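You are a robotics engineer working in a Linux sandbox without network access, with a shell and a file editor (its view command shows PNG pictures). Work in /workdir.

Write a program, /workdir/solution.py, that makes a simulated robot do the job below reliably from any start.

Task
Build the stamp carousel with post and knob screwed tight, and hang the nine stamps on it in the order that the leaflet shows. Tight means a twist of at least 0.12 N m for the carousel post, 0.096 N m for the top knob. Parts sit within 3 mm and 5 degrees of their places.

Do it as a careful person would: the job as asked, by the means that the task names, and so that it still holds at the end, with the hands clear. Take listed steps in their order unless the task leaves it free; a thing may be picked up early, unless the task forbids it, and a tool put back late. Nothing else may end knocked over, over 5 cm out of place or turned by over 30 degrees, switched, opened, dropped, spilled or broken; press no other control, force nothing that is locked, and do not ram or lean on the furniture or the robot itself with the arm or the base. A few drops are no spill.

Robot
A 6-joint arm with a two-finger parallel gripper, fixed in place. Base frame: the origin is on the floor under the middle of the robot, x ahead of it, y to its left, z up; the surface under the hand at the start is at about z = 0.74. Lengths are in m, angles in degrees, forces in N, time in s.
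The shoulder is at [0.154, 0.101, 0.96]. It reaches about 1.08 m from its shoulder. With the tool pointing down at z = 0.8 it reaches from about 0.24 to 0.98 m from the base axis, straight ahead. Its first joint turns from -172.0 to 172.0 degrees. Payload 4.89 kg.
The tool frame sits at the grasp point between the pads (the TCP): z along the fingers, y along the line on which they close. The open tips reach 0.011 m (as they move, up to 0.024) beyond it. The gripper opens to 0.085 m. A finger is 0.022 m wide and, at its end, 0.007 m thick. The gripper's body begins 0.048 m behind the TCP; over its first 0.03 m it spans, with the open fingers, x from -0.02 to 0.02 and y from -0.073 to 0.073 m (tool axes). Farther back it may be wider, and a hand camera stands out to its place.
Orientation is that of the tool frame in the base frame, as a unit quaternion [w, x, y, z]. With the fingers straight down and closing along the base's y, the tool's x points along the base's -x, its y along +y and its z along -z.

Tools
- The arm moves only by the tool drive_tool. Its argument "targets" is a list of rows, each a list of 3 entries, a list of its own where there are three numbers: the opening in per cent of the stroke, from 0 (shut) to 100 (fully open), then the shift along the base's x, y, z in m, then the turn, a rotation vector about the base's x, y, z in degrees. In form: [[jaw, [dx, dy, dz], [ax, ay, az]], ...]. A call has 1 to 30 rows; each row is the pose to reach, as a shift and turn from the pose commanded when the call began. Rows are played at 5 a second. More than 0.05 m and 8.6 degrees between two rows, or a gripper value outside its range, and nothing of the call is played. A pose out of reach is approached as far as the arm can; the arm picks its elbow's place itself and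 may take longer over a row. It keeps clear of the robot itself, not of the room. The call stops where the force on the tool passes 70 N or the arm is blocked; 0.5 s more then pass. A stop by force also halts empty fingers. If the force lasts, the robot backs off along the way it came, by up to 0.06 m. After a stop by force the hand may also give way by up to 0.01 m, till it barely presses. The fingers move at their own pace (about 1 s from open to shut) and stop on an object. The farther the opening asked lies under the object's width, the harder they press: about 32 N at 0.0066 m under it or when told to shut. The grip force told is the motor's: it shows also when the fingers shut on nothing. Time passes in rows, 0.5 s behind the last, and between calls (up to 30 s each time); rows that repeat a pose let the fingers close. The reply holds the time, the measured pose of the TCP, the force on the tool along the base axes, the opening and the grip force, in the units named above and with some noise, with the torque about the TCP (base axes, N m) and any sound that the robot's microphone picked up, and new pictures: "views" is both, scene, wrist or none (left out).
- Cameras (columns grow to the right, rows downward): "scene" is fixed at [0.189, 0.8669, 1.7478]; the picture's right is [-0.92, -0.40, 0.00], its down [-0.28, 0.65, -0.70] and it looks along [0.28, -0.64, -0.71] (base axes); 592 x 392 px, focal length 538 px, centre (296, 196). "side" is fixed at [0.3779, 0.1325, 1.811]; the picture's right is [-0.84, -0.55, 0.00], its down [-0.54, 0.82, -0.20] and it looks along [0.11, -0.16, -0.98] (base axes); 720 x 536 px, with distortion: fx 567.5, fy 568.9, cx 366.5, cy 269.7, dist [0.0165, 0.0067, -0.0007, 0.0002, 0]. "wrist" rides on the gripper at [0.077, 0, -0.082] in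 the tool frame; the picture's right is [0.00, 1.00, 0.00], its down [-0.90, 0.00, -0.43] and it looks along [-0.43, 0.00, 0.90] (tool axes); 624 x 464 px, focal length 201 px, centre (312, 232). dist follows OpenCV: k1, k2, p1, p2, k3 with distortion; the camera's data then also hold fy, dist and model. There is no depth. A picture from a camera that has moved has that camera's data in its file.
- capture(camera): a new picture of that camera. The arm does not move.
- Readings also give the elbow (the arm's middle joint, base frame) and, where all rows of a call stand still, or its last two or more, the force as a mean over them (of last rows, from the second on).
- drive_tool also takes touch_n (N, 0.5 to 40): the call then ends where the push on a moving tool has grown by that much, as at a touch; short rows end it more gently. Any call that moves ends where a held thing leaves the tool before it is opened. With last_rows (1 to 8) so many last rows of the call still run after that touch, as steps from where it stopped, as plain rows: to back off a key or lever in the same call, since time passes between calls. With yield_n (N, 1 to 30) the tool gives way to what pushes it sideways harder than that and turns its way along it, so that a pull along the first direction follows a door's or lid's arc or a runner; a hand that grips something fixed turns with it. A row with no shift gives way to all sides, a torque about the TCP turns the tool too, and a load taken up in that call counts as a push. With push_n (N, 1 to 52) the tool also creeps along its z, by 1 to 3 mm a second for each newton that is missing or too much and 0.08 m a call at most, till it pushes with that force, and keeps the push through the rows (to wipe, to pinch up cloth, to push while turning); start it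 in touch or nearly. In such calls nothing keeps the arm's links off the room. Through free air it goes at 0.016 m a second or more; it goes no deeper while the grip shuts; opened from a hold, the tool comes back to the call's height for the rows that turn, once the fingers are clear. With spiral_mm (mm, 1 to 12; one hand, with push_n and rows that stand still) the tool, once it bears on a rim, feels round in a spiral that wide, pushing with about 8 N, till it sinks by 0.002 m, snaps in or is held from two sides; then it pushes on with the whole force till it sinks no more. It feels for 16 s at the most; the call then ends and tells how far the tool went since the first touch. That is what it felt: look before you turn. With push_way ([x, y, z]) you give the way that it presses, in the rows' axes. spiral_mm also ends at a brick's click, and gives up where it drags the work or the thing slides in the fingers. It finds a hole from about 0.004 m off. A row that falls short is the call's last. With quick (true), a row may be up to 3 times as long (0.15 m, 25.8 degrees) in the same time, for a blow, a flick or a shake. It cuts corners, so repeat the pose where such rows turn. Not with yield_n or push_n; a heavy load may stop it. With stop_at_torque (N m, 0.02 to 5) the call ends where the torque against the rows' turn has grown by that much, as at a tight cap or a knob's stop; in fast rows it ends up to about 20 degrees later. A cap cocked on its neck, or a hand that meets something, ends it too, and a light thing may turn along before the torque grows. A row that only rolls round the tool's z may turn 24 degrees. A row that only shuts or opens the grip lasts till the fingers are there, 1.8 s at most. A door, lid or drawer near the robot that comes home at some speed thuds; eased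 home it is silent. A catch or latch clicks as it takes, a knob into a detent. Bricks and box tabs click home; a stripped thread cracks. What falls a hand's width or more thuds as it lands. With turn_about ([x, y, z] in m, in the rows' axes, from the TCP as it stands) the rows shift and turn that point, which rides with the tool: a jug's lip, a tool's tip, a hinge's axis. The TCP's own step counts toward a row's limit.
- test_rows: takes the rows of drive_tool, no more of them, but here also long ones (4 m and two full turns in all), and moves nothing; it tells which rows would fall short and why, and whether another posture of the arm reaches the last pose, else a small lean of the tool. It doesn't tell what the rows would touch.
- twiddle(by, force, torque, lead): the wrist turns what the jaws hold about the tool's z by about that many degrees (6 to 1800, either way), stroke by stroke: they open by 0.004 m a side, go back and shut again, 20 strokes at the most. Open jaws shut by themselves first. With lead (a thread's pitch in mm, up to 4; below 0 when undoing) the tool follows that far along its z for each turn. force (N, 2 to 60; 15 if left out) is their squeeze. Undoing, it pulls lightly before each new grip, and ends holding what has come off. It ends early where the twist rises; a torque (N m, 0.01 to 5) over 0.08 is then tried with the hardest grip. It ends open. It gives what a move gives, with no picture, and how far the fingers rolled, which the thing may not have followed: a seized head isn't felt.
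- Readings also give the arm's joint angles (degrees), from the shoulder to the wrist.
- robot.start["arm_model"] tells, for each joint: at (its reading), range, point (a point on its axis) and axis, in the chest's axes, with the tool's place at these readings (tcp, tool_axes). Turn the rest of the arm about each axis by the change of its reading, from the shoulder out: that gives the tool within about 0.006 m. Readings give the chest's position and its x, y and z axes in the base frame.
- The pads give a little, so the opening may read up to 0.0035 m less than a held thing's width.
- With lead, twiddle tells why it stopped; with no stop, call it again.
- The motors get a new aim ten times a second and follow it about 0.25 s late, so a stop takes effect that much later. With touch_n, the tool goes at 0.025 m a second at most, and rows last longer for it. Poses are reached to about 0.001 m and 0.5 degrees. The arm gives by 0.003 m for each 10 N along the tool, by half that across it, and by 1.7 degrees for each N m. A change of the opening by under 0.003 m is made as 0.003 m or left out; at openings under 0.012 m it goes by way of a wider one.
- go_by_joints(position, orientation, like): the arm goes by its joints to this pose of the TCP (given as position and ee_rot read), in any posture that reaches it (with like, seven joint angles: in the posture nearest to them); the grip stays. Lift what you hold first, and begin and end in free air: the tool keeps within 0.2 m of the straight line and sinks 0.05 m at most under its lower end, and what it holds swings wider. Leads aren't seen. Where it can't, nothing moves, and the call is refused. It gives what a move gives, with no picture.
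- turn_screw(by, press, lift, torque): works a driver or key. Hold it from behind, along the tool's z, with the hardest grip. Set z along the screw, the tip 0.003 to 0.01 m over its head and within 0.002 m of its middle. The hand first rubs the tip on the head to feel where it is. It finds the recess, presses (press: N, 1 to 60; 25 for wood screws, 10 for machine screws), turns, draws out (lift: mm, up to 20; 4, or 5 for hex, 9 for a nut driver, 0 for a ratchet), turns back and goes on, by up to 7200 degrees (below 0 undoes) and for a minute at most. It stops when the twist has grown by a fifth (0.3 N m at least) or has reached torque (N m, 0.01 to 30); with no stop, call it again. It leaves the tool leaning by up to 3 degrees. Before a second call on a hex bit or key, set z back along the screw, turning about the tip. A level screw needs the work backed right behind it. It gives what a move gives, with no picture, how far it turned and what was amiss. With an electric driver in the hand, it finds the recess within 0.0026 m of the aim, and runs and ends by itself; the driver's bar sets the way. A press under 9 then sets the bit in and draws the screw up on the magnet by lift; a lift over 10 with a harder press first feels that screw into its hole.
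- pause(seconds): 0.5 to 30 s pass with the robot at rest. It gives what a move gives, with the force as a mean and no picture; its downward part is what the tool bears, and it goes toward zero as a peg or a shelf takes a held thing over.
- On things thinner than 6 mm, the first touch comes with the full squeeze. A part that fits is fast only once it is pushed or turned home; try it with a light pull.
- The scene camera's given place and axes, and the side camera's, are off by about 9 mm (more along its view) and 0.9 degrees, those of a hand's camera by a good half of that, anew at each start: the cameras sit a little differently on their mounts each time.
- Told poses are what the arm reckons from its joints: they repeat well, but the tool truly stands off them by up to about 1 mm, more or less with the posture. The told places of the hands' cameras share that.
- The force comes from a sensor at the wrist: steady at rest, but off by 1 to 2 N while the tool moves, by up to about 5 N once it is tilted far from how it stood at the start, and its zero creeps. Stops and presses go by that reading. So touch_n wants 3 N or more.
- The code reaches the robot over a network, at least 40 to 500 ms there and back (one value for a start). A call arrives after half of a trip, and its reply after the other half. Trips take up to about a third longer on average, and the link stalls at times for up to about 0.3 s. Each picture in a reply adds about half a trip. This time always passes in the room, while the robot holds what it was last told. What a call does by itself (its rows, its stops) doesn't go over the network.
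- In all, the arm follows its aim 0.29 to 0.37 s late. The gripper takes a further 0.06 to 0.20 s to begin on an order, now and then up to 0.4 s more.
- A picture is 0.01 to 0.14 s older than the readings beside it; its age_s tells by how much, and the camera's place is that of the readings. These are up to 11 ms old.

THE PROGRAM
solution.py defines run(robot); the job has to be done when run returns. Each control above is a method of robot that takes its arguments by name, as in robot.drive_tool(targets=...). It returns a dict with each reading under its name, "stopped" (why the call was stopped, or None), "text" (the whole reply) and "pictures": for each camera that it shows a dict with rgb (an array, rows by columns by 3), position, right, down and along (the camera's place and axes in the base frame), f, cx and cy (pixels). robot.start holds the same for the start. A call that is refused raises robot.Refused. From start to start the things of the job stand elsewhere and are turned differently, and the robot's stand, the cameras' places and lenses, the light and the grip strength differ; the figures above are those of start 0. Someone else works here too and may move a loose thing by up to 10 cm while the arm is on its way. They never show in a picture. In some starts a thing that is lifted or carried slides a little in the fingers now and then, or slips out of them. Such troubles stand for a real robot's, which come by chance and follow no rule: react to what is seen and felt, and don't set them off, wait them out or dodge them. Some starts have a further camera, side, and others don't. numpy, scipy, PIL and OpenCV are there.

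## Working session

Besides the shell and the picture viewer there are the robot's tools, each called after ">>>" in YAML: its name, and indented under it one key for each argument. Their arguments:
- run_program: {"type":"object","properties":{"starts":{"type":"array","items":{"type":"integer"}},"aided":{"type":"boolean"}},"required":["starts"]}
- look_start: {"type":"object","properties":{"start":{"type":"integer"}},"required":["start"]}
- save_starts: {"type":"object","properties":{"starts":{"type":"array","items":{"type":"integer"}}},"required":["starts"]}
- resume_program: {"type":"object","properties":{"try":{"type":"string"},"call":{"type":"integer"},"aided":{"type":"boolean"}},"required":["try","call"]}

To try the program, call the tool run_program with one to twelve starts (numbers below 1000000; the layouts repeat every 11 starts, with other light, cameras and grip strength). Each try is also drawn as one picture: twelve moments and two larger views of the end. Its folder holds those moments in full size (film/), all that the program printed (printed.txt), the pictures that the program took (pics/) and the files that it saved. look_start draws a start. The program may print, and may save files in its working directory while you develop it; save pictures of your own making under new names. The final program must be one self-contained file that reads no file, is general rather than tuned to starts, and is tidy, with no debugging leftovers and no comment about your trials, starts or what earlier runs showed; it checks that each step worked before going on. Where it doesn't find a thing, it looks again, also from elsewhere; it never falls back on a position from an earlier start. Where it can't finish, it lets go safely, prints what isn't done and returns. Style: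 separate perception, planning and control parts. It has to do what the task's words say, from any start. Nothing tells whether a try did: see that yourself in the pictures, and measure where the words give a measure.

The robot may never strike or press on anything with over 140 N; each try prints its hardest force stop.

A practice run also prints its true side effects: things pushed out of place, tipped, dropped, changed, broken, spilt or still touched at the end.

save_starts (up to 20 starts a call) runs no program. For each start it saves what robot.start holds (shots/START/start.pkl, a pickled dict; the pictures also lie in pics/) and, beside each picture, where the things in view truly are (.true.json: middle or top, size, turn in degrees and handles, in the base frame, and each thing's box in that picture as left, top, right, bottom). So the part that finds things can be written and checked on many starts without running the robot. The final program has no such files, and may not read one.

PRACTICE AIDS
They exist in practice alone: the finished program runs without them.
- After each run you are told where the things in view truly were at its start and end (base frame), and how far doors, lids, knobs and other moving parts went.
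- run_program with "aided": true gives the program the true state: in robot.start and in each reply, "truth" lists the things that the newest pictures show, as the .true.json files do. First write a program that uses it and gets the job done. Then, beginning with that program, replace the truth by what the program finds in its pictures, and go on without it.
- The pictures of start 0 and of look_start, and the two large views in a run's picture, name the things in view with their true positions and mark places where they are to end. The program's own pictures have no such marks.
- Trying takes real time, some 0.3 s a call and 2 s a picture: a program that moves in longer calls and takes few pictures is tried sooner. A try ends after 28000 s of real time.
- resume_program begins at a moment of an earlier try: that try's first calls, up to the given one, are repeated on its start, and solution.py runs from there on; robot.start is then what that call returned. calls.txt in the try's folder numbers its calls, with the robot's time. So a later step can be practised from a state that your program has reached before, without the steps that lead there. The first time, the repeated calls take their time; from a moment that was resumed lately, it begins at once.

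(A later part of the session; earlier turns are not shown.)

```bash
cd /workdir; cat src/d_plan.py src/e_control.py
```

```text
# ======================================================================================
# Planning
# ======================================================================================

YAWS = np.arange(-210.0, 181.0, 15.0)
LEAST_GAP = 3 * MM
ROOMY_GAP = 14 * MM
CEILING = 0.34
CARRY_HEIGHT = 0.085
HOVER = 0.025
RELEASE = 18 * MM


class Reach:
    """The arm's kinematics in its working posture, from the model that the robot gives."""

    def __init__(self, start):
        model = start["arm_model"]
        points, side = np.array(model["point"]), np.array(model["axis"][1])
        self.shoulder = points[0] + start["chest position"]
        self.upper_arm, self.forearm = (length(np.cross(points[b] - points[a], side)) for a, b in ((1, 3), (3, 4)))
        self.offset = (points[5] - points[0]) @ side
        self.wrist = length(np.cross(points[6] - points[5], model["axis"][6]))
        self.hand = (model["tcp"] - points[5]) @ model["axis"][6]
        self.limits = np.array(model["range"])[[0, 1, 3, 4, 5, 6]] + np.outer([10, 5, 14, 8, 0, 5], [1, -1])
        self.limits[4] = 25, 155

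    def links(self, hands):
        """Points along wrist and forearm for each hand pose, or None if one is out of reach."""
        frames = hand_frame(hands)
        across, along = frames[:, :3, 0], frames[:, :3, 2]
        outer = frames[:, :3, 3] - self.hand * along - self.shoulder
        swing = bearing(outer) - np.degrees(np.arcsin(np.minimum(self.offset / length(outer[:, :2]), 1)))
        ahead, side = heading(swing), heading(swing + 90)
        back = unit(np.cross(side, along))
        inner = outer + self.wrist * back
        out, high = (inner * ahead).sum(1), inner[:, 2]
        bend = np.arccos(np.clip((out ** 2 + high ** 2 - self.upper_arm ** 2 - self.forearm ** 2)
                                 / (2 * self.upper_arm * self.forearm), -1, 1))
        lift = np.arctan2(out, high) - np.arctan2(self.forearm * np.sin(bend), self.upper_arm + self.forearm * np.cos(bend))
        nod = lift + bend + np.arctan2((along * ahead).sum(1), -along[:, 2])
        roll = np.degrees(np.arctan2((np.cross(back, across) * along).sum(1), (back * across).sum(1)))
        roll = swing - hands[:, 3] + wrap(roll - swing + hands[:, 3])
        joints = np.stack([swing, *np.degrees([lift, bend, nod, np.arccos((side * along).sum(1))]), roll], 1)
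        if np.any((joints < self.limits[:, 0]) | (joints > self.limits[:, 1])):
            return None
        elbow = self.upper_arm * (np.sin(lift)[:, None] * ahead + np.cos(lift)[:, None] * UP)
        end = inner - self.offset * side
        return self.shoulder + np.stack([outer, inner, end, 0.7 * end + 0.3 * elbow], 1)

    def within(self, hand):
        """The hand pose, drawn towards the shoulder as far as it takes to reach it."""
        inwards = unit((self.shoulder - hand[:3]) * [1, 1, 0])
        for drawn in np.arange(0, 0.3, 0.02):
            if self.links(shifted(hand, drawn * inwards)[None]) is not None:
                return shifted(hand, drawn * inwards)
        return hand


@functools.lru_cache(None)
def hand_points(opening):
    """Points over the hand and its camera in the tool frame, and the radius round each."""
    boxes = [[[[(x, y, z) for x in xs] for y in ys] for z in zs]
             for xs, ys, zs in (((60, 100), (-14, 14), (-75, -115)), ((-55, -30), (-20, 20), (-83, -125)))]
    blends = [np.linspace([1, 0], [0, 1], count) for count in (4, 2, 3)]
    points = np.einsum("ai,bj,ck,nijkx->nabcx", *blends, np.vstack([hand_blocks(opening), np.array(boxes) * MM]))
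    points = np.unique(points.reshape(-1, 3).round(4), axis=0)
    body = np.outer(np.arange(-0.09, -0.22, -0.025), UP)
    return np.vstack([points, body]), np.concatenate([np.zeros(len(points)), np.full(len(body), 0.04)])


def between(waypoints, step, turn):
    """Hand poses along straight lines through the waypoints, the first one left out."""
    poses = []
    for start, end in zip(waypoints, waypoints[1:]):
        change = end - start
        count = int(np.ceil(max(length(change[:3]) / step, length(change[3:]) / turn, 1)))
        poses.extend(np.linspace(start, end, count + 1)[1:])
    return np.array(poses)


def shifted(hand, shift):
    return hand + np.append(shift, [0, 0])


def drawn_back(hand, floor):
    """The pose from which the hand comes in along its fingers, and to which it draws back."""
    along = hand_frame(hand)[:3, 2]
    return shifted(hand, -along * np.clip((hand[2] - floor - 0.115) / along[2], 0.075, 0.14))


def pitch_for(grip, lean):
    """The hand's pitch nearest to straight down that gives a held part that lean."""
    upright = 180 + np.degrees(np.arctan2(grip[0, 2], grip[2, 2]))
    return min(wrap(upright - lean), wrap(upright + lean), key=abs)


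def holding(grip, origin, yaws):
    """For each yaw, the hand pose that holds a part upright with its bottom at `origin`."""
    hands = np.array([[0, 0, 0, yaw, pitch_for(grip, 0)] for yaw in yaws], float)
    hands[:, :3] = origin - (hand_frame(hands) @ grip)[:, :3, 3]
    return hands


def resting(load, spot, yaw, pitch):
    """The hand pose that rests the load with its middle over a spot."""
    hand = np.array([0, 0, 0, yaw, pitch], float)
    held = replace(load.part, pose=hand_frame(hand) @ load.grip)
    lowest = held.pose[2, 3] - held.shape.rest_height(lean_of(held.pose))
    return shifted(hand, spot - (*held.middle[:2], lowest))


def centred(grip, height):
    """The grip once the pads have brought the part's axis midway between them."""
    lean = np.degrees(np.arctan2(grip[0, 2], grip[2, 2]))
    leaning = frame((grip[:3, 3] + height * grip[:3, 2]) * [1, 0, 1], 0, lean)
    return leaning @ frame(-height * UP, bearing(leaning[:3, :3].T @ grip[:3, 0]))


@dataclass
class Load:
    """A part in the hand: its frame in the tool's, and the opening that holds it.

    A rough hold serves only to move the part, which may turn as the fingers close.
    """
    part: Part
    grip: np.ndarray
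    width: float
    rough: bool = False


@dataclass
class Grasp:
    """Where the hand takes a part, how wide it comes, and how high on the part it closes."""
    hand: np.ndarray
    opening: float
    height: float
    load: Load


class Planner:
    """Chooses grasps, set-down places and routes that keep clear of all that is known."""

    def __init__(self, reach, bench, parts):
        self.reach, self.bench, self.parts = reach, bench, parts

    @property
    def axis(self):
        return next(part for part in self.parts if part.shape is FOOT).pose[:3, 3]

    def gap(self, waypoints, opening, load=None, near=()):
        """The least room round the hand and its load on the way; below 0 if it cannot go there.

        The table and the parts in `near` may be come close to; the load may end or begin on them.
        """
        hands = np.vstack([waypoints[0], *between(waypoints, 15 * MM, 8)])
        links = self.reach.links(hands)
        if links is None:
            return -np.inf
        frames = hand_frame(hands)
        points, radii = hand_points(round(opening, 3))
        points = np.concatenate([apply(frames, points), links], 1).reshape(-1, 3)
        radii = np.tile(np.append(radii, np.full(links.shape[1], 0.062)), len(hands))
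        carried = apply(frames @ load.grip, load.part.shape.skin) if load else np.zeros((1, 0, 3))
        ends, carried = carried[[0, -1]].reshape(-1, 3), carried.reshape(-1, 3)
        gaps = [np.min(self.bench.clearance(points) - radii) + 0.75 * ROOMY_GAP,
                np.min(self.bench.clearance(carried), initial=1.0) + ROOMY_GAP]
        for part in self.parts:
            if part.pose is None or (load and part is load.part):
                continue
            allowance = 5 * MM if part in near else 0.0
            gaps.append(room(part, points, radii) + allowance)
            if not (allowance and room(part, ends) < LEAST_GAP):
                gaps.append(room(part, carried) + allowance)
        return min(gaps)

    def delivery_gap(self, waypoints, load, near=()):
        """The least room when the load is brought that way and let go, and the hand draws back."""
        leaving = [waypoints[-1], drawn_back(waypoints[-1], self.bench.height)]
        return min(self.gap(waypoints, load.width, load, near), self.gap(leaving, min(load.width + RELEASE, STROKE), near=near))

    def touching(self, part, pose):
        """The other parts that a part would touch at that pose."""
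        skin = apply(pose, part.shape.skin)
        others = [other for other in self.parts if other.pose is not None and other is not part]
        return [other for other in others if room(other, skin) < 1.5 * LEAST_GAP]

    def route(self, start, goal, opening, load=None, lowest=0.0):
        """Waypoints that rise, cross as low as is safe and come down on the goal."""
        floor, hang = self.bench.height, 0.03
        near = [part for part in self.parts if not part.loose]
        if load:
            near += self.touching(load.part, hand_frame(start) @ load.grip)
            hang = max(hand[2] - apply(hand_frame(hand) @ load.grip, load.part.shape.skin)[:, 2].min()
                       for hand in (start, goal))
        heights = floor + np.append(np.arange(max(CARRY_HEIGHT + hang, lowest), CEILING, 0.035), CEILING)
        sideways = unit(np.cross(goal[:3] - start[:3], UP))
        outwards = unit((start[:3] - self.axis) * [1, 1, 0])
        departures = [[start], [start, drawn_back(start, floor)]]
        departures += [[start] + [shifted(start, 6 * MM * UP + share * out * outwards) for share in (0, 1)]
                       for out in (0.06, 0.12)]
        best, best_gap = None, LEAST_GAP
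        for departure in departures:
            for height in heights:
                first, last = (self.reach.within(shifted(hand, max(height - hand[2], 0) * UP))
                               for hand in (departure[-1], goal))
                if min(self.gap(way, opening, load, near) for way in (departure + [first], [last, goal])) < 0:
                    continue
                detours = [[shifted((first + last) / 2, side * sideways)] for side in (0.07, -0.07, 0.15, -0.15)]
                for via in [[]] + detours:
                    gap = self.gap([first, *via, last], opening, load)
                    if gap > best_gap:
                        best, best_gap = departure[1:] + [first, *via, last, goal], gap
                    if gap > ROOMY_GAP:
                        return best
            if best:
                return best
        raise Trouble("there is no free way for the hand")

    def grasps(self, part, pitches, handy_yaws, rough=False):
        """The free ways to take a part, the better ones first. On a standing part, pitches count from its axis."""
        shape, lean, toward = part.shape, lean_of(part.pose), bearing(part.pose[:3, 2])
        near, lying = [part, *self.touching(part, part.pose)], is_lying(part.pose)
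        floor = part.pose[2, 3] + (Disc.PLATE if isinstance(shape, Disc) else -shape.rest_height(lean))
        yaws = toward + np.arange(-360, 361, 180) if 8 < lean < 172 else YAWS
        holds = rough_holds(shape, lying) if rough else [(*shape.grips[-1 if lying else 0], 0)]
        options = []
        for (height, bite, width, skew), pitch, yaw in itertools.product(holds, pitches, yaws):
            point = part.pose[:3, 3] + height * part.pose[:3, 2]
            slant = np.radians(abs(pitch))
            bite = min(bite, (point[2] - floor - 1.5 * MM - 11 * MM * np.sin(slant)) / np.cos(slant))
            hand = np.array([*point, yaw + skew, pitch - (lean < 30) * lean * np.cos(np.radians(yaw - toward))])
            hand = shifted(hand, (bite - finger_tip(width)) * hand_frame(hand)[:3, 2])
            load = Load(part, invert(hand_frame(hand)) @ part.pose, width, rough)
            for spare in (22 * MM, 12 * MM):
                opening = min(width + spare, STROKE)
                gap = self.gap([drawn_back(hand, self.bench.height), hand], opening, near=near)
                if gap > LEAST_GAP:
                    awkward = np.abs(hand[3] - np.array(handy_yaws)).sum() / 120 + abs(pitch) / 15 + min(abs(skew), 20) / 10
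                    cost = awkward + 30 * abs(height - 0.4 * shape.height) - 400 * min(gap, ROOMY_GAP) - 100 * spare
                    options.append((cost, Grasp(hand, opening, height, load)))
                if gap > ROOMY_GAP / 2 or gap == -np.inf:
                    break
        return [grasp for _, grasp in sorted(options, key=lambda option: option[0])]

    def raising_grasps(self, part, handy_yaw):
        """The free ways to take a lying part so that a tilt of the hand stands it up."""
        half = lean_of(part.pose) / 2
        grasps = self.grasps(part, (-half, half, 8 - half, half - 8), [handy_yaw])
        grasps = [grasp for grasp in grasps if abs(pitch_for(grasp.load.grip, 0)) < 60]
        return sorted(grasps, key=lambda grasp: grasp.hand[4] > 0)

    def set_down(self, load, hand, lean):
        """A spot in the open and a hand pose that set the load down fit to be taken again, or None.

        With a lean of None the load is set down as it is held.
        """
        shape, pitch = load.part.shape, hand[4] if lean is None else pitch_for(load.grip, lean)
        if abs(pitch) > 75:
            return None
        held = hand_frame([0, 0, 0, 0, pitch]) @ load.grip
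        extent = shape.radius + length(held[:2, 2]) * shape.height / 2
        spots = self.bench.places(15 * MM)
        spots = spots[(self.bench.inset(spots) > extent + 5 * MM) & (length(spots - self.axis) > 0.15 + extent / 2)]
        others = [part for part in self.parts if part.pose is not None and part is not load.part]
        space = np.min([part.shape.distance(apply(invert(part.pose), spots + 0.01 * UP)) for part in others], 0) - extent
        far = np.maximum(spots[:, 0] - self.axis[0] - 0.05, 0) + np.maximum(length(spots[:, :2]) - 0.78, 0)
        costs = length(spots - hand[:3]) - 8 * np.minimum(space, 0.05) + 3 * far
        yaws = sorted(YAWS[::2], key=lambda yaw: abs(yaw - hand[3]))
        best, best_cost = None, np.inf
        for index, yaw in itertools.product([i for i in np.argsort(costs) if space[i] > 8 * MM][:120:3], yaws):
            cost = costs[index] + abs(yaw - hand[3]) / 2000
            if cost - 20 * ROOMY_GAP >= best_cost:
                continue
            placed = resting(load, spots[index], yaw, pitch)
            gap = self.delivery_gap([shifted(placed, 0.06 * UP), placed], load)
            cost -= 20 * min(gap, ROOMY_GAP)
            if gap > 2 * LEAST_GAP and cost < best_cost:
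                laid = replace(load.part, pose=hand_frame(placed) @ load.grip)
                if not is_lying(laid.pose) or self.without(load.part).raising_grasps(laid, yaw):
                    best, best_cost = (spots[index], placed), cost
        return best

    def without(self, part):
        return Planner(self.reach, self.bench, [other for other in self.parts if other is not part])

    def restaging(self, part, hand):
        """A grasp and a lean to set the part down at: upright if it can be, else a step towards it."""
        def grasps(*pitches, rough=False):
            return self.grasps(part, pitches, [hand[3]], rough)

        def options():
            if lean_of(part.pose) > 150:
                yield grasps(-45, 45), 90
            elif is_lying(part.pose):
                yield self.raising_grasps(part, hand[3]), 0
                yield grasps(0, -15, 15), None
            else:
                for pitches in ((0,), (-20, 20), (-35, 35), (-55, -70)):
                    yield grasps(*pitches), 0
            if not isinstance(part.shape, Disc):
                for pitches in ((0, -20, 20), (-35, 35, -48), (-60, -72)):
                    yield grasps(*pitches, rough=True), None

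        for free, lean in options():
            for grasp in free[:3]:
                plan = self.set_down(grasp.load, grasp.hand, lean)
                with contextlib.suppress(Trouble):
                    if plan and self.route(grasp.hand, shifted(plan[1], HOVER * UP), grasp.load.width, grasp.load):
                        return grasp, lean
        raise Trouble("there is no room to take it")


def rough_holds(shape, lying):
    """(height, bite, width, turn of the hand off the part's axis) of all holds that can move a part."""
    heights, skews = np.array([0.12, 0.5, 0.88]) * shape.height, (0, -20, 20) if lying else (0,)
    holds = [(height, 7 * MM, 2 * shape.radius_at(height), skew) for height in heights for skew in skews]
    if lying and shape in (STAMP, SPACER):
        holds += [(shape.height / 2, 7 * MM, shape.height + 2 * MM, skew) for skew in (75, 90, 105)]
    return holds


def best_of(ways, gaps, costs):
    """Of several ways, the one that is free and costs least."""
    gaps = np.array(gaps)
    if gaps.max() < LEAST_GAP:
        raise Trouble("something is in the way")
    return ways[np.argmin(np.where(gaps >= LEAST_GAP, costs - 300 * np.clip(gaps, 0, ROOMY_GAP), np.inf))]


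def room(part, points, radii=0.0):
    """The least distance between a part and a set of points or balls."""
    radii = np.broadcast_to(radii, len(points))
    close = length(points - part.middle) < part.shape.radius + part.shape.height / 2 + radii + 2 * ROOMY_GAP
    return np.min(part.shape.distance(apply(invert(part.pose), points[close])) - radii[close], initial=2 * ROOMY_GAP)


# ======================================================================================
# Control
# ======================================================================================

class Arm:
    """Moves the hand, keeps the latest readings and watches over what it holds."""

    ROWS_PER_CALL = 20

    def __init__(self, robot, sight):
        self.robot, self.sight, self.reply = robot, sight, robot.start
        self.opening = STROKE
        self.load = None

    @property
    def tool(self):
        return tool_frame(self.reply)

    @property
    def hand(self):
        tool, joints = self.tool, self.reply["joint angles"]
        rough_yaw = joints[0] - joints[-1]
        yaw = rough_yaw + wrap(bearing(tool[:3, 1]) - 90 - rough_yaw)
        return np.array([*tool[:3, 3], yaw, np.degrees(np.arctan2(tool[:3, 2] @ heading(yaw), -tool[2, 2]))])

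    @property
    def load_pose(self):
        return self.tool @ self.load.grip

    def _call(self, control, **arguments):
        try:
            self.reply = getattr(self.robot, control)(**arguments)
        except self.robot.Refused as refusal:
            raise Trouble(f"the robot refused: {refusal}") from refusal
        stopped = self.reply["stopped"] or ("out of reach" if "out of reach" in self.reply["text"] else "")
        if self.load and ("left the tool" in stopped or self.reply["width"] < self.load.width - 6 * MM):
            self.load = None
            raise Trouble("it slipped out of the fingers")
        return stopped

    def _row(self, shift=(0, 0, 0), turn=(0, 0, 0)):
        return [float(100 * self.opening / STROKE), [float(v) for v in shift], [float(v) for v in turn]]

    def _play(self, hands, **options):
        """Plays the poses as rows. Returns why it was stopped, or an empty text."""
        for first in range(0, len(hands), self.ROWS_PER_CALL):
            tool, frames = self.tool, hand_frame(hands[first:first + self.ROWS_PER_CALL])
            turns = Rotation.from_matrix(frames[:, :3, :3] @ tool[:3, :3].T).as_rotvec(degrees=True)
            rows = [self._row(shift, turn) for shift, turn in zip(frames[:, :3, 3] - tool[:3, 3], turns)]
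            stopped = self._call("drive_tool", targets=rows + rows[-1:], **options)
            if stopped:
                return stopped
        return ""

    def move(self, waypoints, step=0.035):
        """Goes through free air, pausing at each corner so as not to cut it."""
        hands, here = [], self.hand
        for waypoint in waypoints:
            if waypoint is waypoints[-1] or np.any(np.abs(waypoint - here) > [MM, MM, MM, 0.5, 0.5]):
                hands += [*between([here, waypoint], step, 7.5), waypoint, waypoint]
                here = waypoint
        stopped = self._play(np.array(hands[:-1]))
        if stopped or length(self.hand[:3] - here[:3]) > 5 * MM:
            raise Trouble(f"the hand did not get to its goal: {stopped}")

    def trim(self, goal):
        """Sets the hand exactly on a pose that it is already close to."""
        for _ in range(3):
            if np.all(np.abs(goal - self.hand) < [0.25 * MM, 0.25 * MM, MM, 0.4, 0.25]):
                return
            self.move([goal], 0.02)

    def feel(self, goal, force=4.0, step=4 * MM):
        """Goes slowly to the goal or up to a touch. Returns whether it touched."""
        return bool(self._play(between([self.hand, goal], step, 3), touch_n=force))

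    def wriggle_down(self, width):
        """Feels round in a spiral, pressing lightly downwards, until the load sinks."""
        self._call("drive_tool", targets=[self._row()] * 3, push_n=6, push_way=[0, 0, -1], spiral_mm=width / MM)

    def set_opening(self, opening):
        """Opens or shuts the fingers in place. Returns the width between them."""
        self.load, self.opening = None, min(opening, STROKE)
        self._call("drive_tool", targets=[self._row()] * 3)
        return self.reply["width"]

    def look(self):
        self._call("drive_tool", targets=[self._row()], views="wrist")
        return View(self.reply, self.sight)

    def twiddle(self, angle, lead, torque):
        """Turns what is between the fingers clockwise, stroke by stroke. Returns why it stopped early, if it did."""
        self.load = None
        stopped = self._call("twiddle", by=angle, force=20, torque=torque, lead=lead)
        self.opening = self.reply["width"]
        return stopped

    def wrench(self, axis, angle, torque):
        """Turns clockwise about the vertical through a point. Returns whether the torque was reached."""
        rows = [self._row(turn=(0, 0, -turned)) for turned in np.linspace(0, angle, 31)[1:]]
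        pivot = (axis - self.hand[:3]) * [1, 1, 0]
        return "torque" in self._call("drive_tool", targets=rows, turn_about=pivot.tolist(), stop_at_torque=torque)
```

```bash
cd /workdir; cat src/b_view.py; cat dev/debug.py dev/replay.py dev/a2.py dev/build.sh
```

```text
# ======================================================================================
# Perception
# ======================================================================================

OUT_OF_SIGHT = 9.0
CLEAR_EDGE = 12.0
BOARD_COLOUR = (62, 96, 82)
# Name: tints in the light that gives BOARD_COLOUR, darkest and brightest shade, gloss.
COLOURS = {
    "board": ([BOARD_COLOUR], 0.5, 1.4, 0),
    "wood": ([(154, 133, 106), (135, 103, 66)], 0.45, 1.4, 0),
    "black": ([(50, 52, 55), (14, 24, 20)], 0.05, 1.6, 0),
    "white": ([(173, 172, 174), (160, 172, 190)], 0.55, 2.4, 0),
    "red": ([(150, 38, 36)], 0.35, 1.4, 40),
    "orange": ([(171, 90, 24)], 0.45, 1.4, 30),
    "yellow": ([(176, 148, 26)], 0.45, 1.4, 30),
    "green": ([(40, 107, 54)], 0.4, 1.4, 24),
    "teal": ([(26, 113, 116)], 0.4, 1.4, 30),
    "blue": ([(38, 76, 148)], 0.35, 1.4, 40),
    "purple": ([(91, 54, 130)], 0.35, 1.4, 36),
    "pink": ([(165, 98, 128)], 0.45, 1.4, 24),
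}


class Palette:
    """Names each pixel's colour, with the work board as the reference for light and cast."""

    STEP = 4

    def __init__(self, board_colour):
        self.board_colour = board_colour
        gain = board_colour / BOARD_COLOUR
        swatches, labels = [], []
        for label, (name, (tints, darkest, brightest, gloss)) in enumerate(COLOURS.items()):
            for tint, shade, shine in itertools.product(
                    tints, np.geomspace(darkest, brightest, 40), np.linspace(0, gloss, 1 + gloss // 10)):
                swatch = np.minimum((np.array(tint) * shade + shine) * gain, 255)
                if name == "white" or swatch.min() < 222:
                    swatches.append(swatch)
                    labels.append(label)
        levels = np.sqrt(np.arange(self.STEP / 2, 256, self.STEP))
        cube = np.stack(np.meshgrid(levels, levels, levels, indexing="ij"), -1)
        _, nearest = cKDTree(np.sqrt(swatches)).query(cube, distance_upper_bound=1.5)
        self.table = np.array(labels + [len(COLOURS)], np.uint8)[nearest]

    def labels(self, image):
        cells = np.clip(image, 0, 255).astype(int) // self.STEP
        return self.table[cells[..., 0], cells[..., 1], cells[..., 2]]


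@dataclass
class Sight:
    """What has been learnt about the camera: how it sits on its mount, and its colours."""
    mount: np.ndarray
    palette: Palette = None


class View:
    """A wrist picture with the frame of the camera that took it."""

    def __init__(self, reply, sight):
        picture = reply["pictures"]["wrist"]
        self.sight = sight
        self.focal = np.array([picture["f"], picture.get("fy") or picture["f"]])
        self.centre = np.array([picture["cx"], picture["cy"]]) - 0.5
        rgb = np.ascontiguousarray(picture["rgb"])
        if picture.get("dist") is not None:
            lens = np.array([[self.focal[0], 0, self.centre[0]], [0, self.focal[1], self.centre[1]], [0, 0, 1]])
            rgb = cv2.undistort(rgb, lens, np.array(picture["dist"], float))
        self.image = cv2.GaussianBlur(rgb.astype(np.float32), (0, 0), 0.7)
        self.told = np.eye(4)
        axes = np.stack([picture["right"], picture["down"], picture["along"]], 1)
        self.told[:3, :3] = Rotation.from_matrix(axes).as_matrix()
        self.told[:3, 3] = picture["position"]
        self.tool = tool_frame(reply)
        self.opening = float(np.clip(reply["width"], 0, STROKE))
        self._shares = {}

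    @property
    def camera(self):
        return self.told @ self.sight.mount

    @property
    def eye(self):
        return self.camera[:3, 3]

    def slopes(self):
        """For each pixel, the products of the colour's changes along columns and rows."""
        rows, columns = np.gradient(self.image, axis=(0, 1))
        return np.stack([(a * b).sum(2) for a, b in ((columns, columns), (columns, rows), (rows, rows))], -1)

    def pixels(self, points):
        """Pixels of points given in the camera's frame."""
        return self.centre + self.focal * points[..., :2] / np.maximum(points[..., 2:], 0.01)

    def project(self, points):
        camera = self.camera
        return self.pixels((points - camera[:3, 3]) @ camera[:3, :3])

    def share(self, colour):
        """For each pixel, how surely it has that colour. A mirror shows as unlike its surroundings."""
        if colour not in self._shares:
            if colour == "mirror":
                grey, window = self.image.mean(2), np.ones((21, 21), np.uint8)
                dip, bump = (cv2.morphologyEx(grey, kind, window) for kind in (cv2.MORPH_BLACKHAT, cv2.MORPH_TOPHAT))
                share = np.clip(np.maximum(dip, bump) / grey.clip(20) * 6 - 0.4, 0, 1)
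            else:
                share = self.sight.palette.labels(self.image) == list(COLOURS).index(colour)
            self._shares[colour] = cv2.GaussianBlur(share.astype(np.float32), (0, 0), 1.0)
        return self._shares[colour]

    def blank(self):
        return np.zeros(self.image.shape[:2], np.float32)

    def paint(self, canvas, points, value):
        hull = cv2.convexHull(np.round(self.project(points.reshape(-1, 3)) * 16).astype(np.int32))
        cv2.fillConvexPoly(canvas, hull, float(value), shift=4)

    def silhouette(self, shape, pose):
        canvas = self.blank()
        for i in shape.sections:
            self.paint(canvas, apply(pose, shape.rings[i:i + 2]), 1)
        return canvas

    def cover(self, parts=()):
        """For each pixel, the height below which the hand or one of the parts hides things."""
        canvas = self.blank()
        pieces = [apply(part.pose, part.shape.rings[i:i + 2]) for part in parts for i in part.shape.sections]
        camera = self.camera
        for piece in sorted(pieces, key=lambda points: points[..., 2].max()):
            if ((piece - camera[:3, 3]) @ camera[:3, 2]).min() > 0.01:
                self.paint(canvas, piece, piece[..., 2].max())
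        for block in hand_blocks(self.opening):
            self.paint(canvas, apply(self.tool, block), OUT_OF_SIGHT)
        canvas[[0, 1, -2, -1]] = canvas[:, [0, 1, -2, -1]] = OUT_OF_SIGHT
        return cv2.dilate(canvas, np.ones((3, 3)))

    def steps(self, pixels, normals, reach):
        """Offsets along each normal, and how sharply the colour changes at each."""
        offsets = np.arange(-reach - 1.0, reach + 1.1, 0.5)
        line = (pixels[:, None] + offsets[:, None] * normals[:, None]).astype(np.float32)
        colours = cv2.remap(self.image, line[..., 0], line[..., 1], cv2.INTER_CUBIC)
        return offsets[1:-1], length(colours[:, 2:] - colours[:, :-2])

    def nearest_edges(self, pixels, normals, reach):
        """Offset of the clearest edge near each pixel along its normal, and the edge's strength."""
        offsets, steps = self.steps(pixels, normals, reach)
        left, here, right = steps[:, :-2], steps[:, 1:-1], steps[:, 2:]
        offsets = offsets[1:-1]
        peaks = np.where((here >= left) & (here > right), here, 0)
        pick = np.arange(len(pixels)), np.argmax(np.minimum(peaks, 30) / (1 + (offsets / reach) ** 2), 1)
        bend = np.minimum(left[pick] - 2 * here[pick] + right[pick], -1e-6)
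        return offsets[pick[1]] + 0.25 * np.clip((left[pick] - right[pick]) / bend, -2, 2), peaks[pick]


def tool_frame(reply):
    w, x, y, z = reply["ee_rot"]
    return rigid(reply["position"], Rotation.from_quat([x, y, z, w]).as_rotvec(degrees=True))


def sample(image, pixels):
    columns = np.clip(np.round(pixels[..., 0]), 0, image.shape[1] - 1).astype(int)
    rows = np.clip(np.round(pixels[..., 1]), 0, image.shape[0] - 1).astype(int)
    return image[rows, columns]


def visible_outline(view, shape, pose, cover):
    """The shape's unhidden edge points in its own frame, their pixels and their normals."""
    eye = apply(invert(pose), view.eye[None])[0]
    points, outward = shape.outline(eye)
    if type(shape) is Shape:
        pixels, normals = edge_pixels(view, pose, points, outward)
        outer = sample(view.silhouette(shape, pose), pixels + 2 * normals) == 0
        points, outward = (np.vstack([a[outer], b]) for a, b in zip((points, outward), shape.inner_edges(eye)))
    pixels, normals = edge_pixels(view, pose, points, outward)
    hidden_below = np.maximum(sample(cover, pixels - 1.5 * normals), sample(cover, pixels + 1.5 * normals))
    free = hidden_below < apply(pose, points)[:, 2] + 4 * MM
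    return points[free], pixels[free], normals[free]


def edge_pixels(view, pose, points, outward):
    """Pixels of edge points and the edges' normals in the picture."""
    seen = invert(view.camera) @ pose
    points, outward = apply(seen, points), outward @ seen[:3, :3].T
    return view.pixels(points), unit(outward[:, :2])


def edge_match(view, cover, shape, poses):
    """For poses that differ little, how well the outline lies on edges, the picture's level ones above all."""
    points, _, normals = visible_outline(view, shape, poses[len(poses) // 2], cover)
    across = normals[:, [0, 0, 1]] * normals[:, [0, 1, 1]] * [1, 2, 1]
    steps = np.sqrt(np.abs((sample(view.slopes, view.project(apply(poses, points))) * across).sum(-1)))
    weights = 0.2 + normals[:, 1] ** 2
    return 2 * (steps / (steps + CLEAR_EDGE)) @ weights / (weights.sum() + 3)


def fit_edges(arrange, start, spread, reaches):
    """Adjusts parameters until the outlines that they give lie on the pictures' edges.

    arrange(parameters) lists (view, cover, shape, pose). Returns the parameters and the share
    of the outlines that found an edge.
    """
    start, spread = np.array(start, float), np.array(spread, float)
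    scaled, support = np.zeros(len(start)), 0.0
    for reach in reaches:
        matches = []
        for view, cover, shape, pose in arrange(start + scaled * spread):
            points, pixels, normals = visible_outline(view, shape, pose, cover)
            offsets, strengths = view.nearest_edges(pixels, normals, reach) if len(points) else np.zeros((2, 0))
            weights = np.clip(strengths / CLEAR_EDGE - 0.3, 0, 1)
            matches.append((points, pixels + offsets[:, None] * normals, normals, weights))

        def misses(trial):
            return np.concatenate([
                ((view.project(apply(pose, points)) - found) * normals).sum(1)
                for (view, _, _, pose), (points, found, normals, _) in zip(arrange(start + trial * spread), matches)])

        weights = np.concatenate([match[3] for match in matches])
        if weights.sum() < 8:
            return start, 0.0
        miss = misses(scaled)
        slopes = np.stack([(misses(scaled + 0.01 * step) - miss) / 0.01 for step in np.eye(len(start))], 1)
        change = np.zeros(len(start))
        for _ in range(8):
            trust = weights / (1 + ((miss + slopes @ change) / (0.25 * reach)) ** 2)
            normal_matrix = slopes.T @ (trust[:, None] * slopes) + np.eye(len(start))
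            change = -np.linalg.solve(normal_matrix, slopes.T @ (trust * miss) + scaled)
        scaled = scaled + change
        support = np.mean(weights * (np.abs(miss + slopes @ change) < 1.0))
    return start + scaled * spread, support


# ---- dev instrumentation ----
import pickle, traceback, time as _time
_LOG=[]; _S={}
_TN={'foot':'carousel foot','post':'carousel post','large disc':'large slotted disc','small disc':'small slotted disc','spacer':'spacer tube','knob':'top knob'}
_LF=open('log.txt','w')
def _p(*a):
    j=_S.get('job'); print('%6.1f c%d p%d'%(j.arm.reply['t'] if j else 0,_S.get('n',0),_S.get('pic',0)),*a,file=_LF,flush=True)
def _truth(name):
    t=_S.get('truth',{}).get(_TN.get(name,name.split()[0]+' wooden stamp')); return t
def _err(part,pose):
    t=_truth(part.name)
    if pose is None: return 'None'+(f" true {t['centre']} {t['tilt']}" if t else '')
    m=pose[:3,3]+pose[:3,2]*part.shape.height/2
    return f"{m.round(4).tolist()} lean {lean_of(pose):.1f}"+(f" spin {wrap(bearing(pose[:3,0])-180,part.shape.slot_pitch):.1f}" if isinstance(part.shape,Disc) else '')+(f" ERR {((m-t['centre'])*1e3).round(1).tolist()} tilt {t['tilt']} yaw {t['yaw']}" if t else '')
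def _wrap(cls,name,after=None,before=None):
    f=cls[name] if isinstance(cls,dict) else getattr(cls,name)
    def g(*a,**k):
        b=before(*a,**k) if before else None
        t0=_time.process_time(); r=f(*a,**k); dt=_time.process_time()-t0
        if after: after(r,*a,**k)
        if dt>8 and name in('route','restaging','grasps','find'): _p('slow',name,round(dt,1))
        return r
    if isinstance(cls,dict): cls[name]=g
    else: setattr(cls,name,g)
_call0=Arm._call
def _call(self,control,**k):
    old=self.reply; held=self.load.part.name if self.load else None
    try: return _call0(self,control,**k)
    finally:
        r=self.reply; _S['n']=_S.get('n',0)+1
        if r is not old:
            if r.get('pictures'):
                _S['pic']=_S.get('pic',0)+1
                _S['truth']={t['name']:t for t in r.get('truth',[])}
                q={a:b for a,b in r.items() if a not in('pictures','text')}; q['pictures']={'wrist':{a:b for a,b in r['pictures']['wrist'].items() if a!='rgb'}}
                j=_S['job']; _LOG.append((q,[(p.name,None if p.pose is None else p.pose.copy(),p.loose) for p in j.parts],self.load and (self.load.part.name,self.load.grip.copy())))
            extra=[l for l in r['text'].split('\n') if any(w in l for w in('sound','thud','click','crack','heard'))]
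            if r['stopped'] or control=='twiddle' or extra or 'spiral_mm' in k: _p('  ',control,held,r['position'],r['ft_force'],r['width'],(r['stopped'] or '')[:60],r.get('fingers rolled',''),extra,r['text'].split('\n')[-1][:200] if 'spiral_mm' in k else '')
Arm._call=_call
_wrap(Scene,'_search',lambda r,*a:_S.update(best='%.2f'%r[1]))
_wrap(Scene,'find',lambda r,s,part,v,*a:(r is not None or not a) and _p(' find',part.name,len(v),_S['best'],_err(part,r)))
def _grip(r,v,part,e):
    d=r[0]; th=lambda g:np.degrees(np.arctan2(g[0,2],g[2,2])); h=part.shape.grips[0,0]; pt=lambda g:g[:3,3]+h*g[:3,2]
    _p(' grip',part.name,'%.2f'%r[1],'d',((pt(d)-pt(e))*1e3).round(1).tolist(),'th %.1f'%wrap(th(d)-th(e)),'w',v.opening,_err(part,v.tool@d))
_wrap(globals(),'fit_grip',_grip)
_wrap(globals(),'calibrate',lambda r,s,*a:_p('calibrate',np.round(r,4),(s.mount[:3,3]*1e3).round(2),Rotation.from_matrix(s.mount[:3,:3]).as_rotvec(degrees=True).round(2),_err(a[1][0],a[1][0].pose)))
_wrap(Scene,'measure',lambda r,s,v,part,st:_p(' measure',part.name,len(v),'%.2f'%r[1],(r[0]*1e3).round(1).tolist(),_err(part,part.pose)))
_wrap(Scene,'follow_carousel',lambda r,s,v,**k:_p(' carousel',len(v),r,_err(s.parts[0],s.parts[0].pose)))
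_wrap(Scene,'follow',lambda r,s,part,v:_p(' follow',part.name,len(v),r,_S.get('best'),_err(part,part.pose)))
_wrap(Scene,'follow_turn',lambda r,s,v,d,st:_p(' turn',d.name,len(st),'%.1f'%wrap(bearing(d.pose[:3,0])-180),_truth(d.name) and 'true %.0f'%wrap(_truth(d.name)['yaw']+90,d.shape.slot_pitch)))
_wrap(Job,'take',lambda r,s,g:_p(' took',g.load.part.name,g.hand.round(3).tolist(),'ROUGH'*g.load.rough,'off',((s.arm.hand-g.hand)[:3]*1e3).round(1).tolist(),s.arm.reply['width'],s.arm.reply['ft_force']))
_wrap(Job,'set_down',before=lambda s,lean:_p(' set_down',s.arm.load.part.name,lean))
for _n in('mount_post','mount_large_disc','mount_small_disc','mount_spacer','mount_knob','hang'): _wrap(Job,_n,before=lambda s,part:_p('==',part.name))
_wrap(Job,'recover',before=lambda s:_p('RECOVER',traceback.format_exc().strip().split('\n')[-1],[f.name for f in traceback.extract_tb(__import__('sys').exc_info()[2]) if f.name!='g'][1:]))
_wrap(Job,'look_round',before=lambda s,*a:_p('LOOK_ROUND',[p.name for p in s.scene.lost()]))
_wrap(Job,'slip_on',lambda r,s,e,seat,**k:_p(' seated',((s.arm.load_pose[:3,3]-s.axis-seat*UP)*1e3).round(1).tolist(),s.arm.hand.round(3).tolist()))
_wrap(Arm,'wrench',lambda r,s,*a:_p(' wrench',r,s.hand.round(3).tolist()))
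for _n in('route','restaging','grasps'): _wrap(Planner,_n)
_wrap(Job,'__init__',lambda r,s,robot:_S.update(job=s))
_run0=run
def run(robot):
    try: _run0(robot)
    except Exception:
        _p(traceback.format_exc()); print(traceback.format_exc()[-700:])
    finally:
        j=_S['job']; _p('END')
        pickle.dump((_LOG,j.sight.mount,j.sight.palette and j.sight.palette.board_colour,j.scene and j.scene.bench.__dict__,{k:v for k,v in robot.start.items() if k!='pictures'}),open('log.pkl','wb'))
exec(open('/workdir/dev/load.py').read())
import os,json
class Run:
    def __init__(s,name):
        s.dir=glob.glob(f'/workdir/runs/{name}*')[0] if not os.path.isdir(f'/workdir/runs/{name}') else f'/workdir/runs/{name}'
        s.log,mount,col,bench,s.start=pickle.load(open(s.dir+'/log.pkl','rb'))
        s.files=sorted(f for f in glob.glob(s.dir+'/pics/*wrist*') if f.endswith(('.png','.jpg')))
        s.files=s.files[len(s.files)-len(s.log):]
        class R: start=s.start; Refused=Exception
        j=s.job=Job(R); j.sight.mount=mount; j.sight.palette=Palette(col)
        if bench:
            b=Bench.__new__(Bench); b.__dict__.update(bench); s.bench=b
            s.at(len(s.log))
            j.scene=Scene(b,j.parts); j.planner=Planner(j.reach,b,j.parts)
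        s.P={p.name.replace(' stamp',''):p for p in j.parts}
    def view(s,p):
        q=dict(s.log[p-1][0]); q['pictures']={'wrist':dict(q['pictures']['wrist'],rgb=np.array(Image.open(s.files[p-1]).convert('RGB')))}
        return View(q,s.job.sight)
    def truth(s,p): return {t['name']:t for t in s.log[p-1][0].get('truth',[])}
    def at(s,p):
        j=s.job; q,parts,load=s.log[p-1]; j.arm.reply=q
        for name,pose,loose in parts:
            if name not in [x.name for x in j.parts]: j.parts.append(Part('peg',PEG,'wood'))
            x=[x for x in j.parts if x.name==name][0]; x.pose=None if pose is None else pose.copy(); x.loose=loose
        j.arm.load=None
        if load:
            x=[x for x in j.parts if x.name==load[0]][0]; j.arm.load=Load(x,load[1].copy(),x.shape.grips[0,2])
        return j
    def err(s,p,part,pose):
        t=s.truth(p).get(tname(part.name))
        if pose is None: return 'None'
        m=pose[:3,3]+pose[:3,2]*part.shape.height/2
        return f"{m.round(4).tolist()} lean {lean_of(pose):.0f}"+(f" ERR {((m-t['centre'])*1e3).round(1).tolist()} tilt {t['tilt']}" if t else '')
exec(open('/workdir/dev/replay.py').read())
# usage: run:pic[:part] ...
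ims=[]
for a in sys.argv[1:]:
    n,p,*w=a.split(':'); p=int(p); r=Run(n); j=r.at(p); v=r.view(p)
    ps=[q for q in j.parts if q.pose is not None]
    if j.arm.load: ps.append(replace(j.arm.load.part,pose=v.tool@j.arm.load.grip))
    if w:
        t=r.truth(p)[tname(r.P[w[0]].name)]; c=v.project(np.array(t['centre'])).astype(int); h=int(w[1]) if len(w)>1 else 52
        c=np.clip(c,[h,h],[624-h,464-h]); ims.append(draw(v,ps if len(w)<3 else [],208//h,(c[0]-h,c[1]-h,c[0]+h,c[1]+h)))
    else: ims.append(draw(v,ps,1))
sheet(ims,3 if ims[0].shape[1]<500 else 2)
#!/bin/sh
cd /workdir; cat src/[a-z]_*.py > solution.py
[ "$1" = final ] || cat dev/debug.py >> solution.py
[ -n "$2" ] && cat "$2" >> solution.py
python3 -m py_compile solution.py && wc -l solution.py
```

```bash
cd /workdir; head -70 runs/015_start30/log.txt | cut -c1-220
```

```text
  49.2 c21 p10 calibrate [0.7465 0.9051] [1.5  3.25 0.39] [-0.07 -0.18 -0.47] [0.7483, -0.0475, 0.7615] lean 0.0 ERR [1.3, 0.5, 0.5] tilt 0 yaw -90.0
  49.2 c21 p10 calibrate [0.7465 0.9071] [1.37 3.41 0.46] [-0.04 -0.16 -0.45] [0.7482, -0.0476, 0.7615] lean 0.0 ERR [1.2, 0.4, 0.5] tilt 0 yaw -90.0
  49.2 c21 p10  find large disc 9 1.90 [0.7835, 0.1527, 0.7565] lean 0.0 spin -0.0 ERR [0.5, 0.7, 0.5] tilt 0 yaw -90.0
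  49.2 c21 p10  find small disc 9 1.87 [0.7884, -0.2725, 0.7565] lean 0.0 spin -0.0 ERR [1.4, 0.5, 0.5] tilt 0 yaw -90.0
  49.2 c21 p10  find blue stamp 9 1.81 [0.5986, -0.0016, 0.781] lean 0.0 ERR [1.6, 0.4, 1.0] tilt 0 yaw -146.0
  49.2 c21 p10  find green stamp 9 1.69 [0.6582, 0.0795, 0.781] lean 0.0 ERR [1.2, 0.5, 1.0] tilt 0 yaw 104.0
  49.2 c21 p10  find yellow stamp 9 1.84 [0.6803, -0.1834, 0.781] lean 0.0 ERR [1.3, 0.6, 1.0] tilt 0 yaw 149.0
  49.2 c21 p10  find orange stamp 9 1.79 [0.6096, 0.0513, 0.781] lean 0.0 ERR [1.6, 0.3, 1.0] tilt 0 yaw -60.0
  49.2 c21 p10  find red stamp 9 1.79 [0.5926, -0.1685, 0.781] lean 0.0 ERR [1.6, 0.5, 1.0] tilt 0 yaw 169.0
  49.2 c21 p10  find white stamp 9 0.93 None true [0.81, 0.354, 0.753] 92
  49.2 c21 p10  find teal stamp 9 1.28 [0.8859, -0.1786, 0.781] lean 0.0 ERR [0.9, 0.4, 1.0] tilt 0 yaw -29.0
  49.2 c21 p10  find purple stamp 9 1.35 [0.8455, -0.4504, 0.7529] lean 92.0 ERR [1.5, 0.6, -0.1] tilt 91 yaw 6.0
  49.2 c21 p10  find pink stamp 9 1.88 [0.6643, 0.1321, 0.781] lean 0.0 ERR [1.3, 0.1, 1.0] tilt 0 yaw 73.0
  49.2 c21 p10  find spacer 9 1.82 [0.8634, 0.0425, 0.7815] lean 0.0 ERR [1.4, 0.5, 0.5] tilt 0 yaw -90.0
  49.2 c21 p10  find knob 9 1.92 [0.6403, -0.3773, 0.7595] lean 0.0 ERR [1.3, 0.7, 0.5] tilt 0 yaw 106.0
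  49.2 c21 p10  find post 9 1.11 [0.8576, -0.5548, 0.7451] lean 93.3 ERR [15.6, -391.8, -89.9] tilt 0 yaw -90.0
  49.2 c21 p10 LOOK_ROUND ['white stamp']
  93.2 c26 p12  find white stamp 11 1.02 None true [0.81, 0.354, 0.753] 92
 111.9 c31 p14  find white stamp 13 0.92 None true [0.81, 0.354, 0.753] 92
 136.5 c39 p17  find white stamp 16 1.52 [0.8107, 0.3546, 0.7544] lean 92.4 ERR [0.7, 0.6, 1.4] tilt 92 yaw -179.0
 136.5 c39 p17 == post
 136.5 c39 p17 RECOVER <run_path>.Trouble: there is no room to take it ['mount_post', 'screw_on', 'fetch', 'approach', 'choose', 'restaging']
 163.9 c47 p21  carousel 4 True [0.748, -0.0476, 0.7615] lean 0.0 ERR [1.0, 0.4, 0.5] tilt 0 yaw -90.0
 163.9 c47 p21 LOOK_ROUND []
 177.3 c52 p23 == post
 177.3 c52 p23 RECOVER <run_path>.Trouble: there is no room to take it ['mount_post', 'screw_on', 'fetch', 'approach', 'choose', 'restaging']
 202.1 c61 p27  carousel 4 True [0.7482, -0.0475, 0.7615] lean 0.0 ERR [1.2, 0.5, 0.5] tilt 0 yaw -90.0
 202.1 c61 p27 LOOK_ROUND []
 215.2 c66 p29 == post
 215.2 c66 p29 RECOVER <run_path>.Trouble: there is no room to take it ['mount_post', 'screw_on', 'fetch', 'approach', 'choose', 'restaging']
 240.5 c75 p33  carousel 4 True [0.748, -0.0475, 0.7615] lean 0.0 ERR [1.0, 0.5, 0.5] tilt 0 yaw -90.0
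 240.5 c75 p33 LOOK_ROUND []
 253.8 c80 p35 == post
 253.8 c80 p35 RECOVER <run_path>.Trouble: there is no room to take it ['mount_post', 'screw_on', 'fetch', 'approach', 'choose', 'restaging']
 279.3 c89 p39  carousel 4 True [0.7483, -0.0476, 0.7615] lean 0.0 ERR [1.3, 0.4, 0.5] tilt 0 yaw -90.0
 279.3 c89 p39 LOOK_ROUND []
 292.4 c94 p41 == post
 292.4 c94 p41 RECOVER <run_path>.Trouble: there is no room to take it ['mount_post', 'screw_on', 'fetch', 'approach', 'choose', 'restaging']
 318.3 c103 p45  carousel 4 True [0.7481, -0.0474, 0.7615] lean 0.0 ERR [1.1, 0.6, 0.5] tilt 0 yaw -90.0
 318.3 c103 p45 LOOK_ROUND []
 331.4 c108 p47 == post
 331.4 c108 p47 RECOVER <run_path>.Trouble: there is no room to take it ['mount_post', 'screw_on', 'fetch', 'approach', 'choose', 'restaging']
 357.2 c117 p51  carousel 4 True [0.7481, -0.0475, 0.7615] lean 0.0 ERR [1.1, 0.5, 0.5] tilt 0 yaw -90.0
 357.2 c117 p51 LOOK_ROUND []
 395.0 c131 p57  carousel 4 True [0.7481, -0.0475, 0.7615] lean 0.0 ERR [1.1, 0.5, 0.5] tilt 0 yaw -90.0
 401.7 c133 p57 END
```

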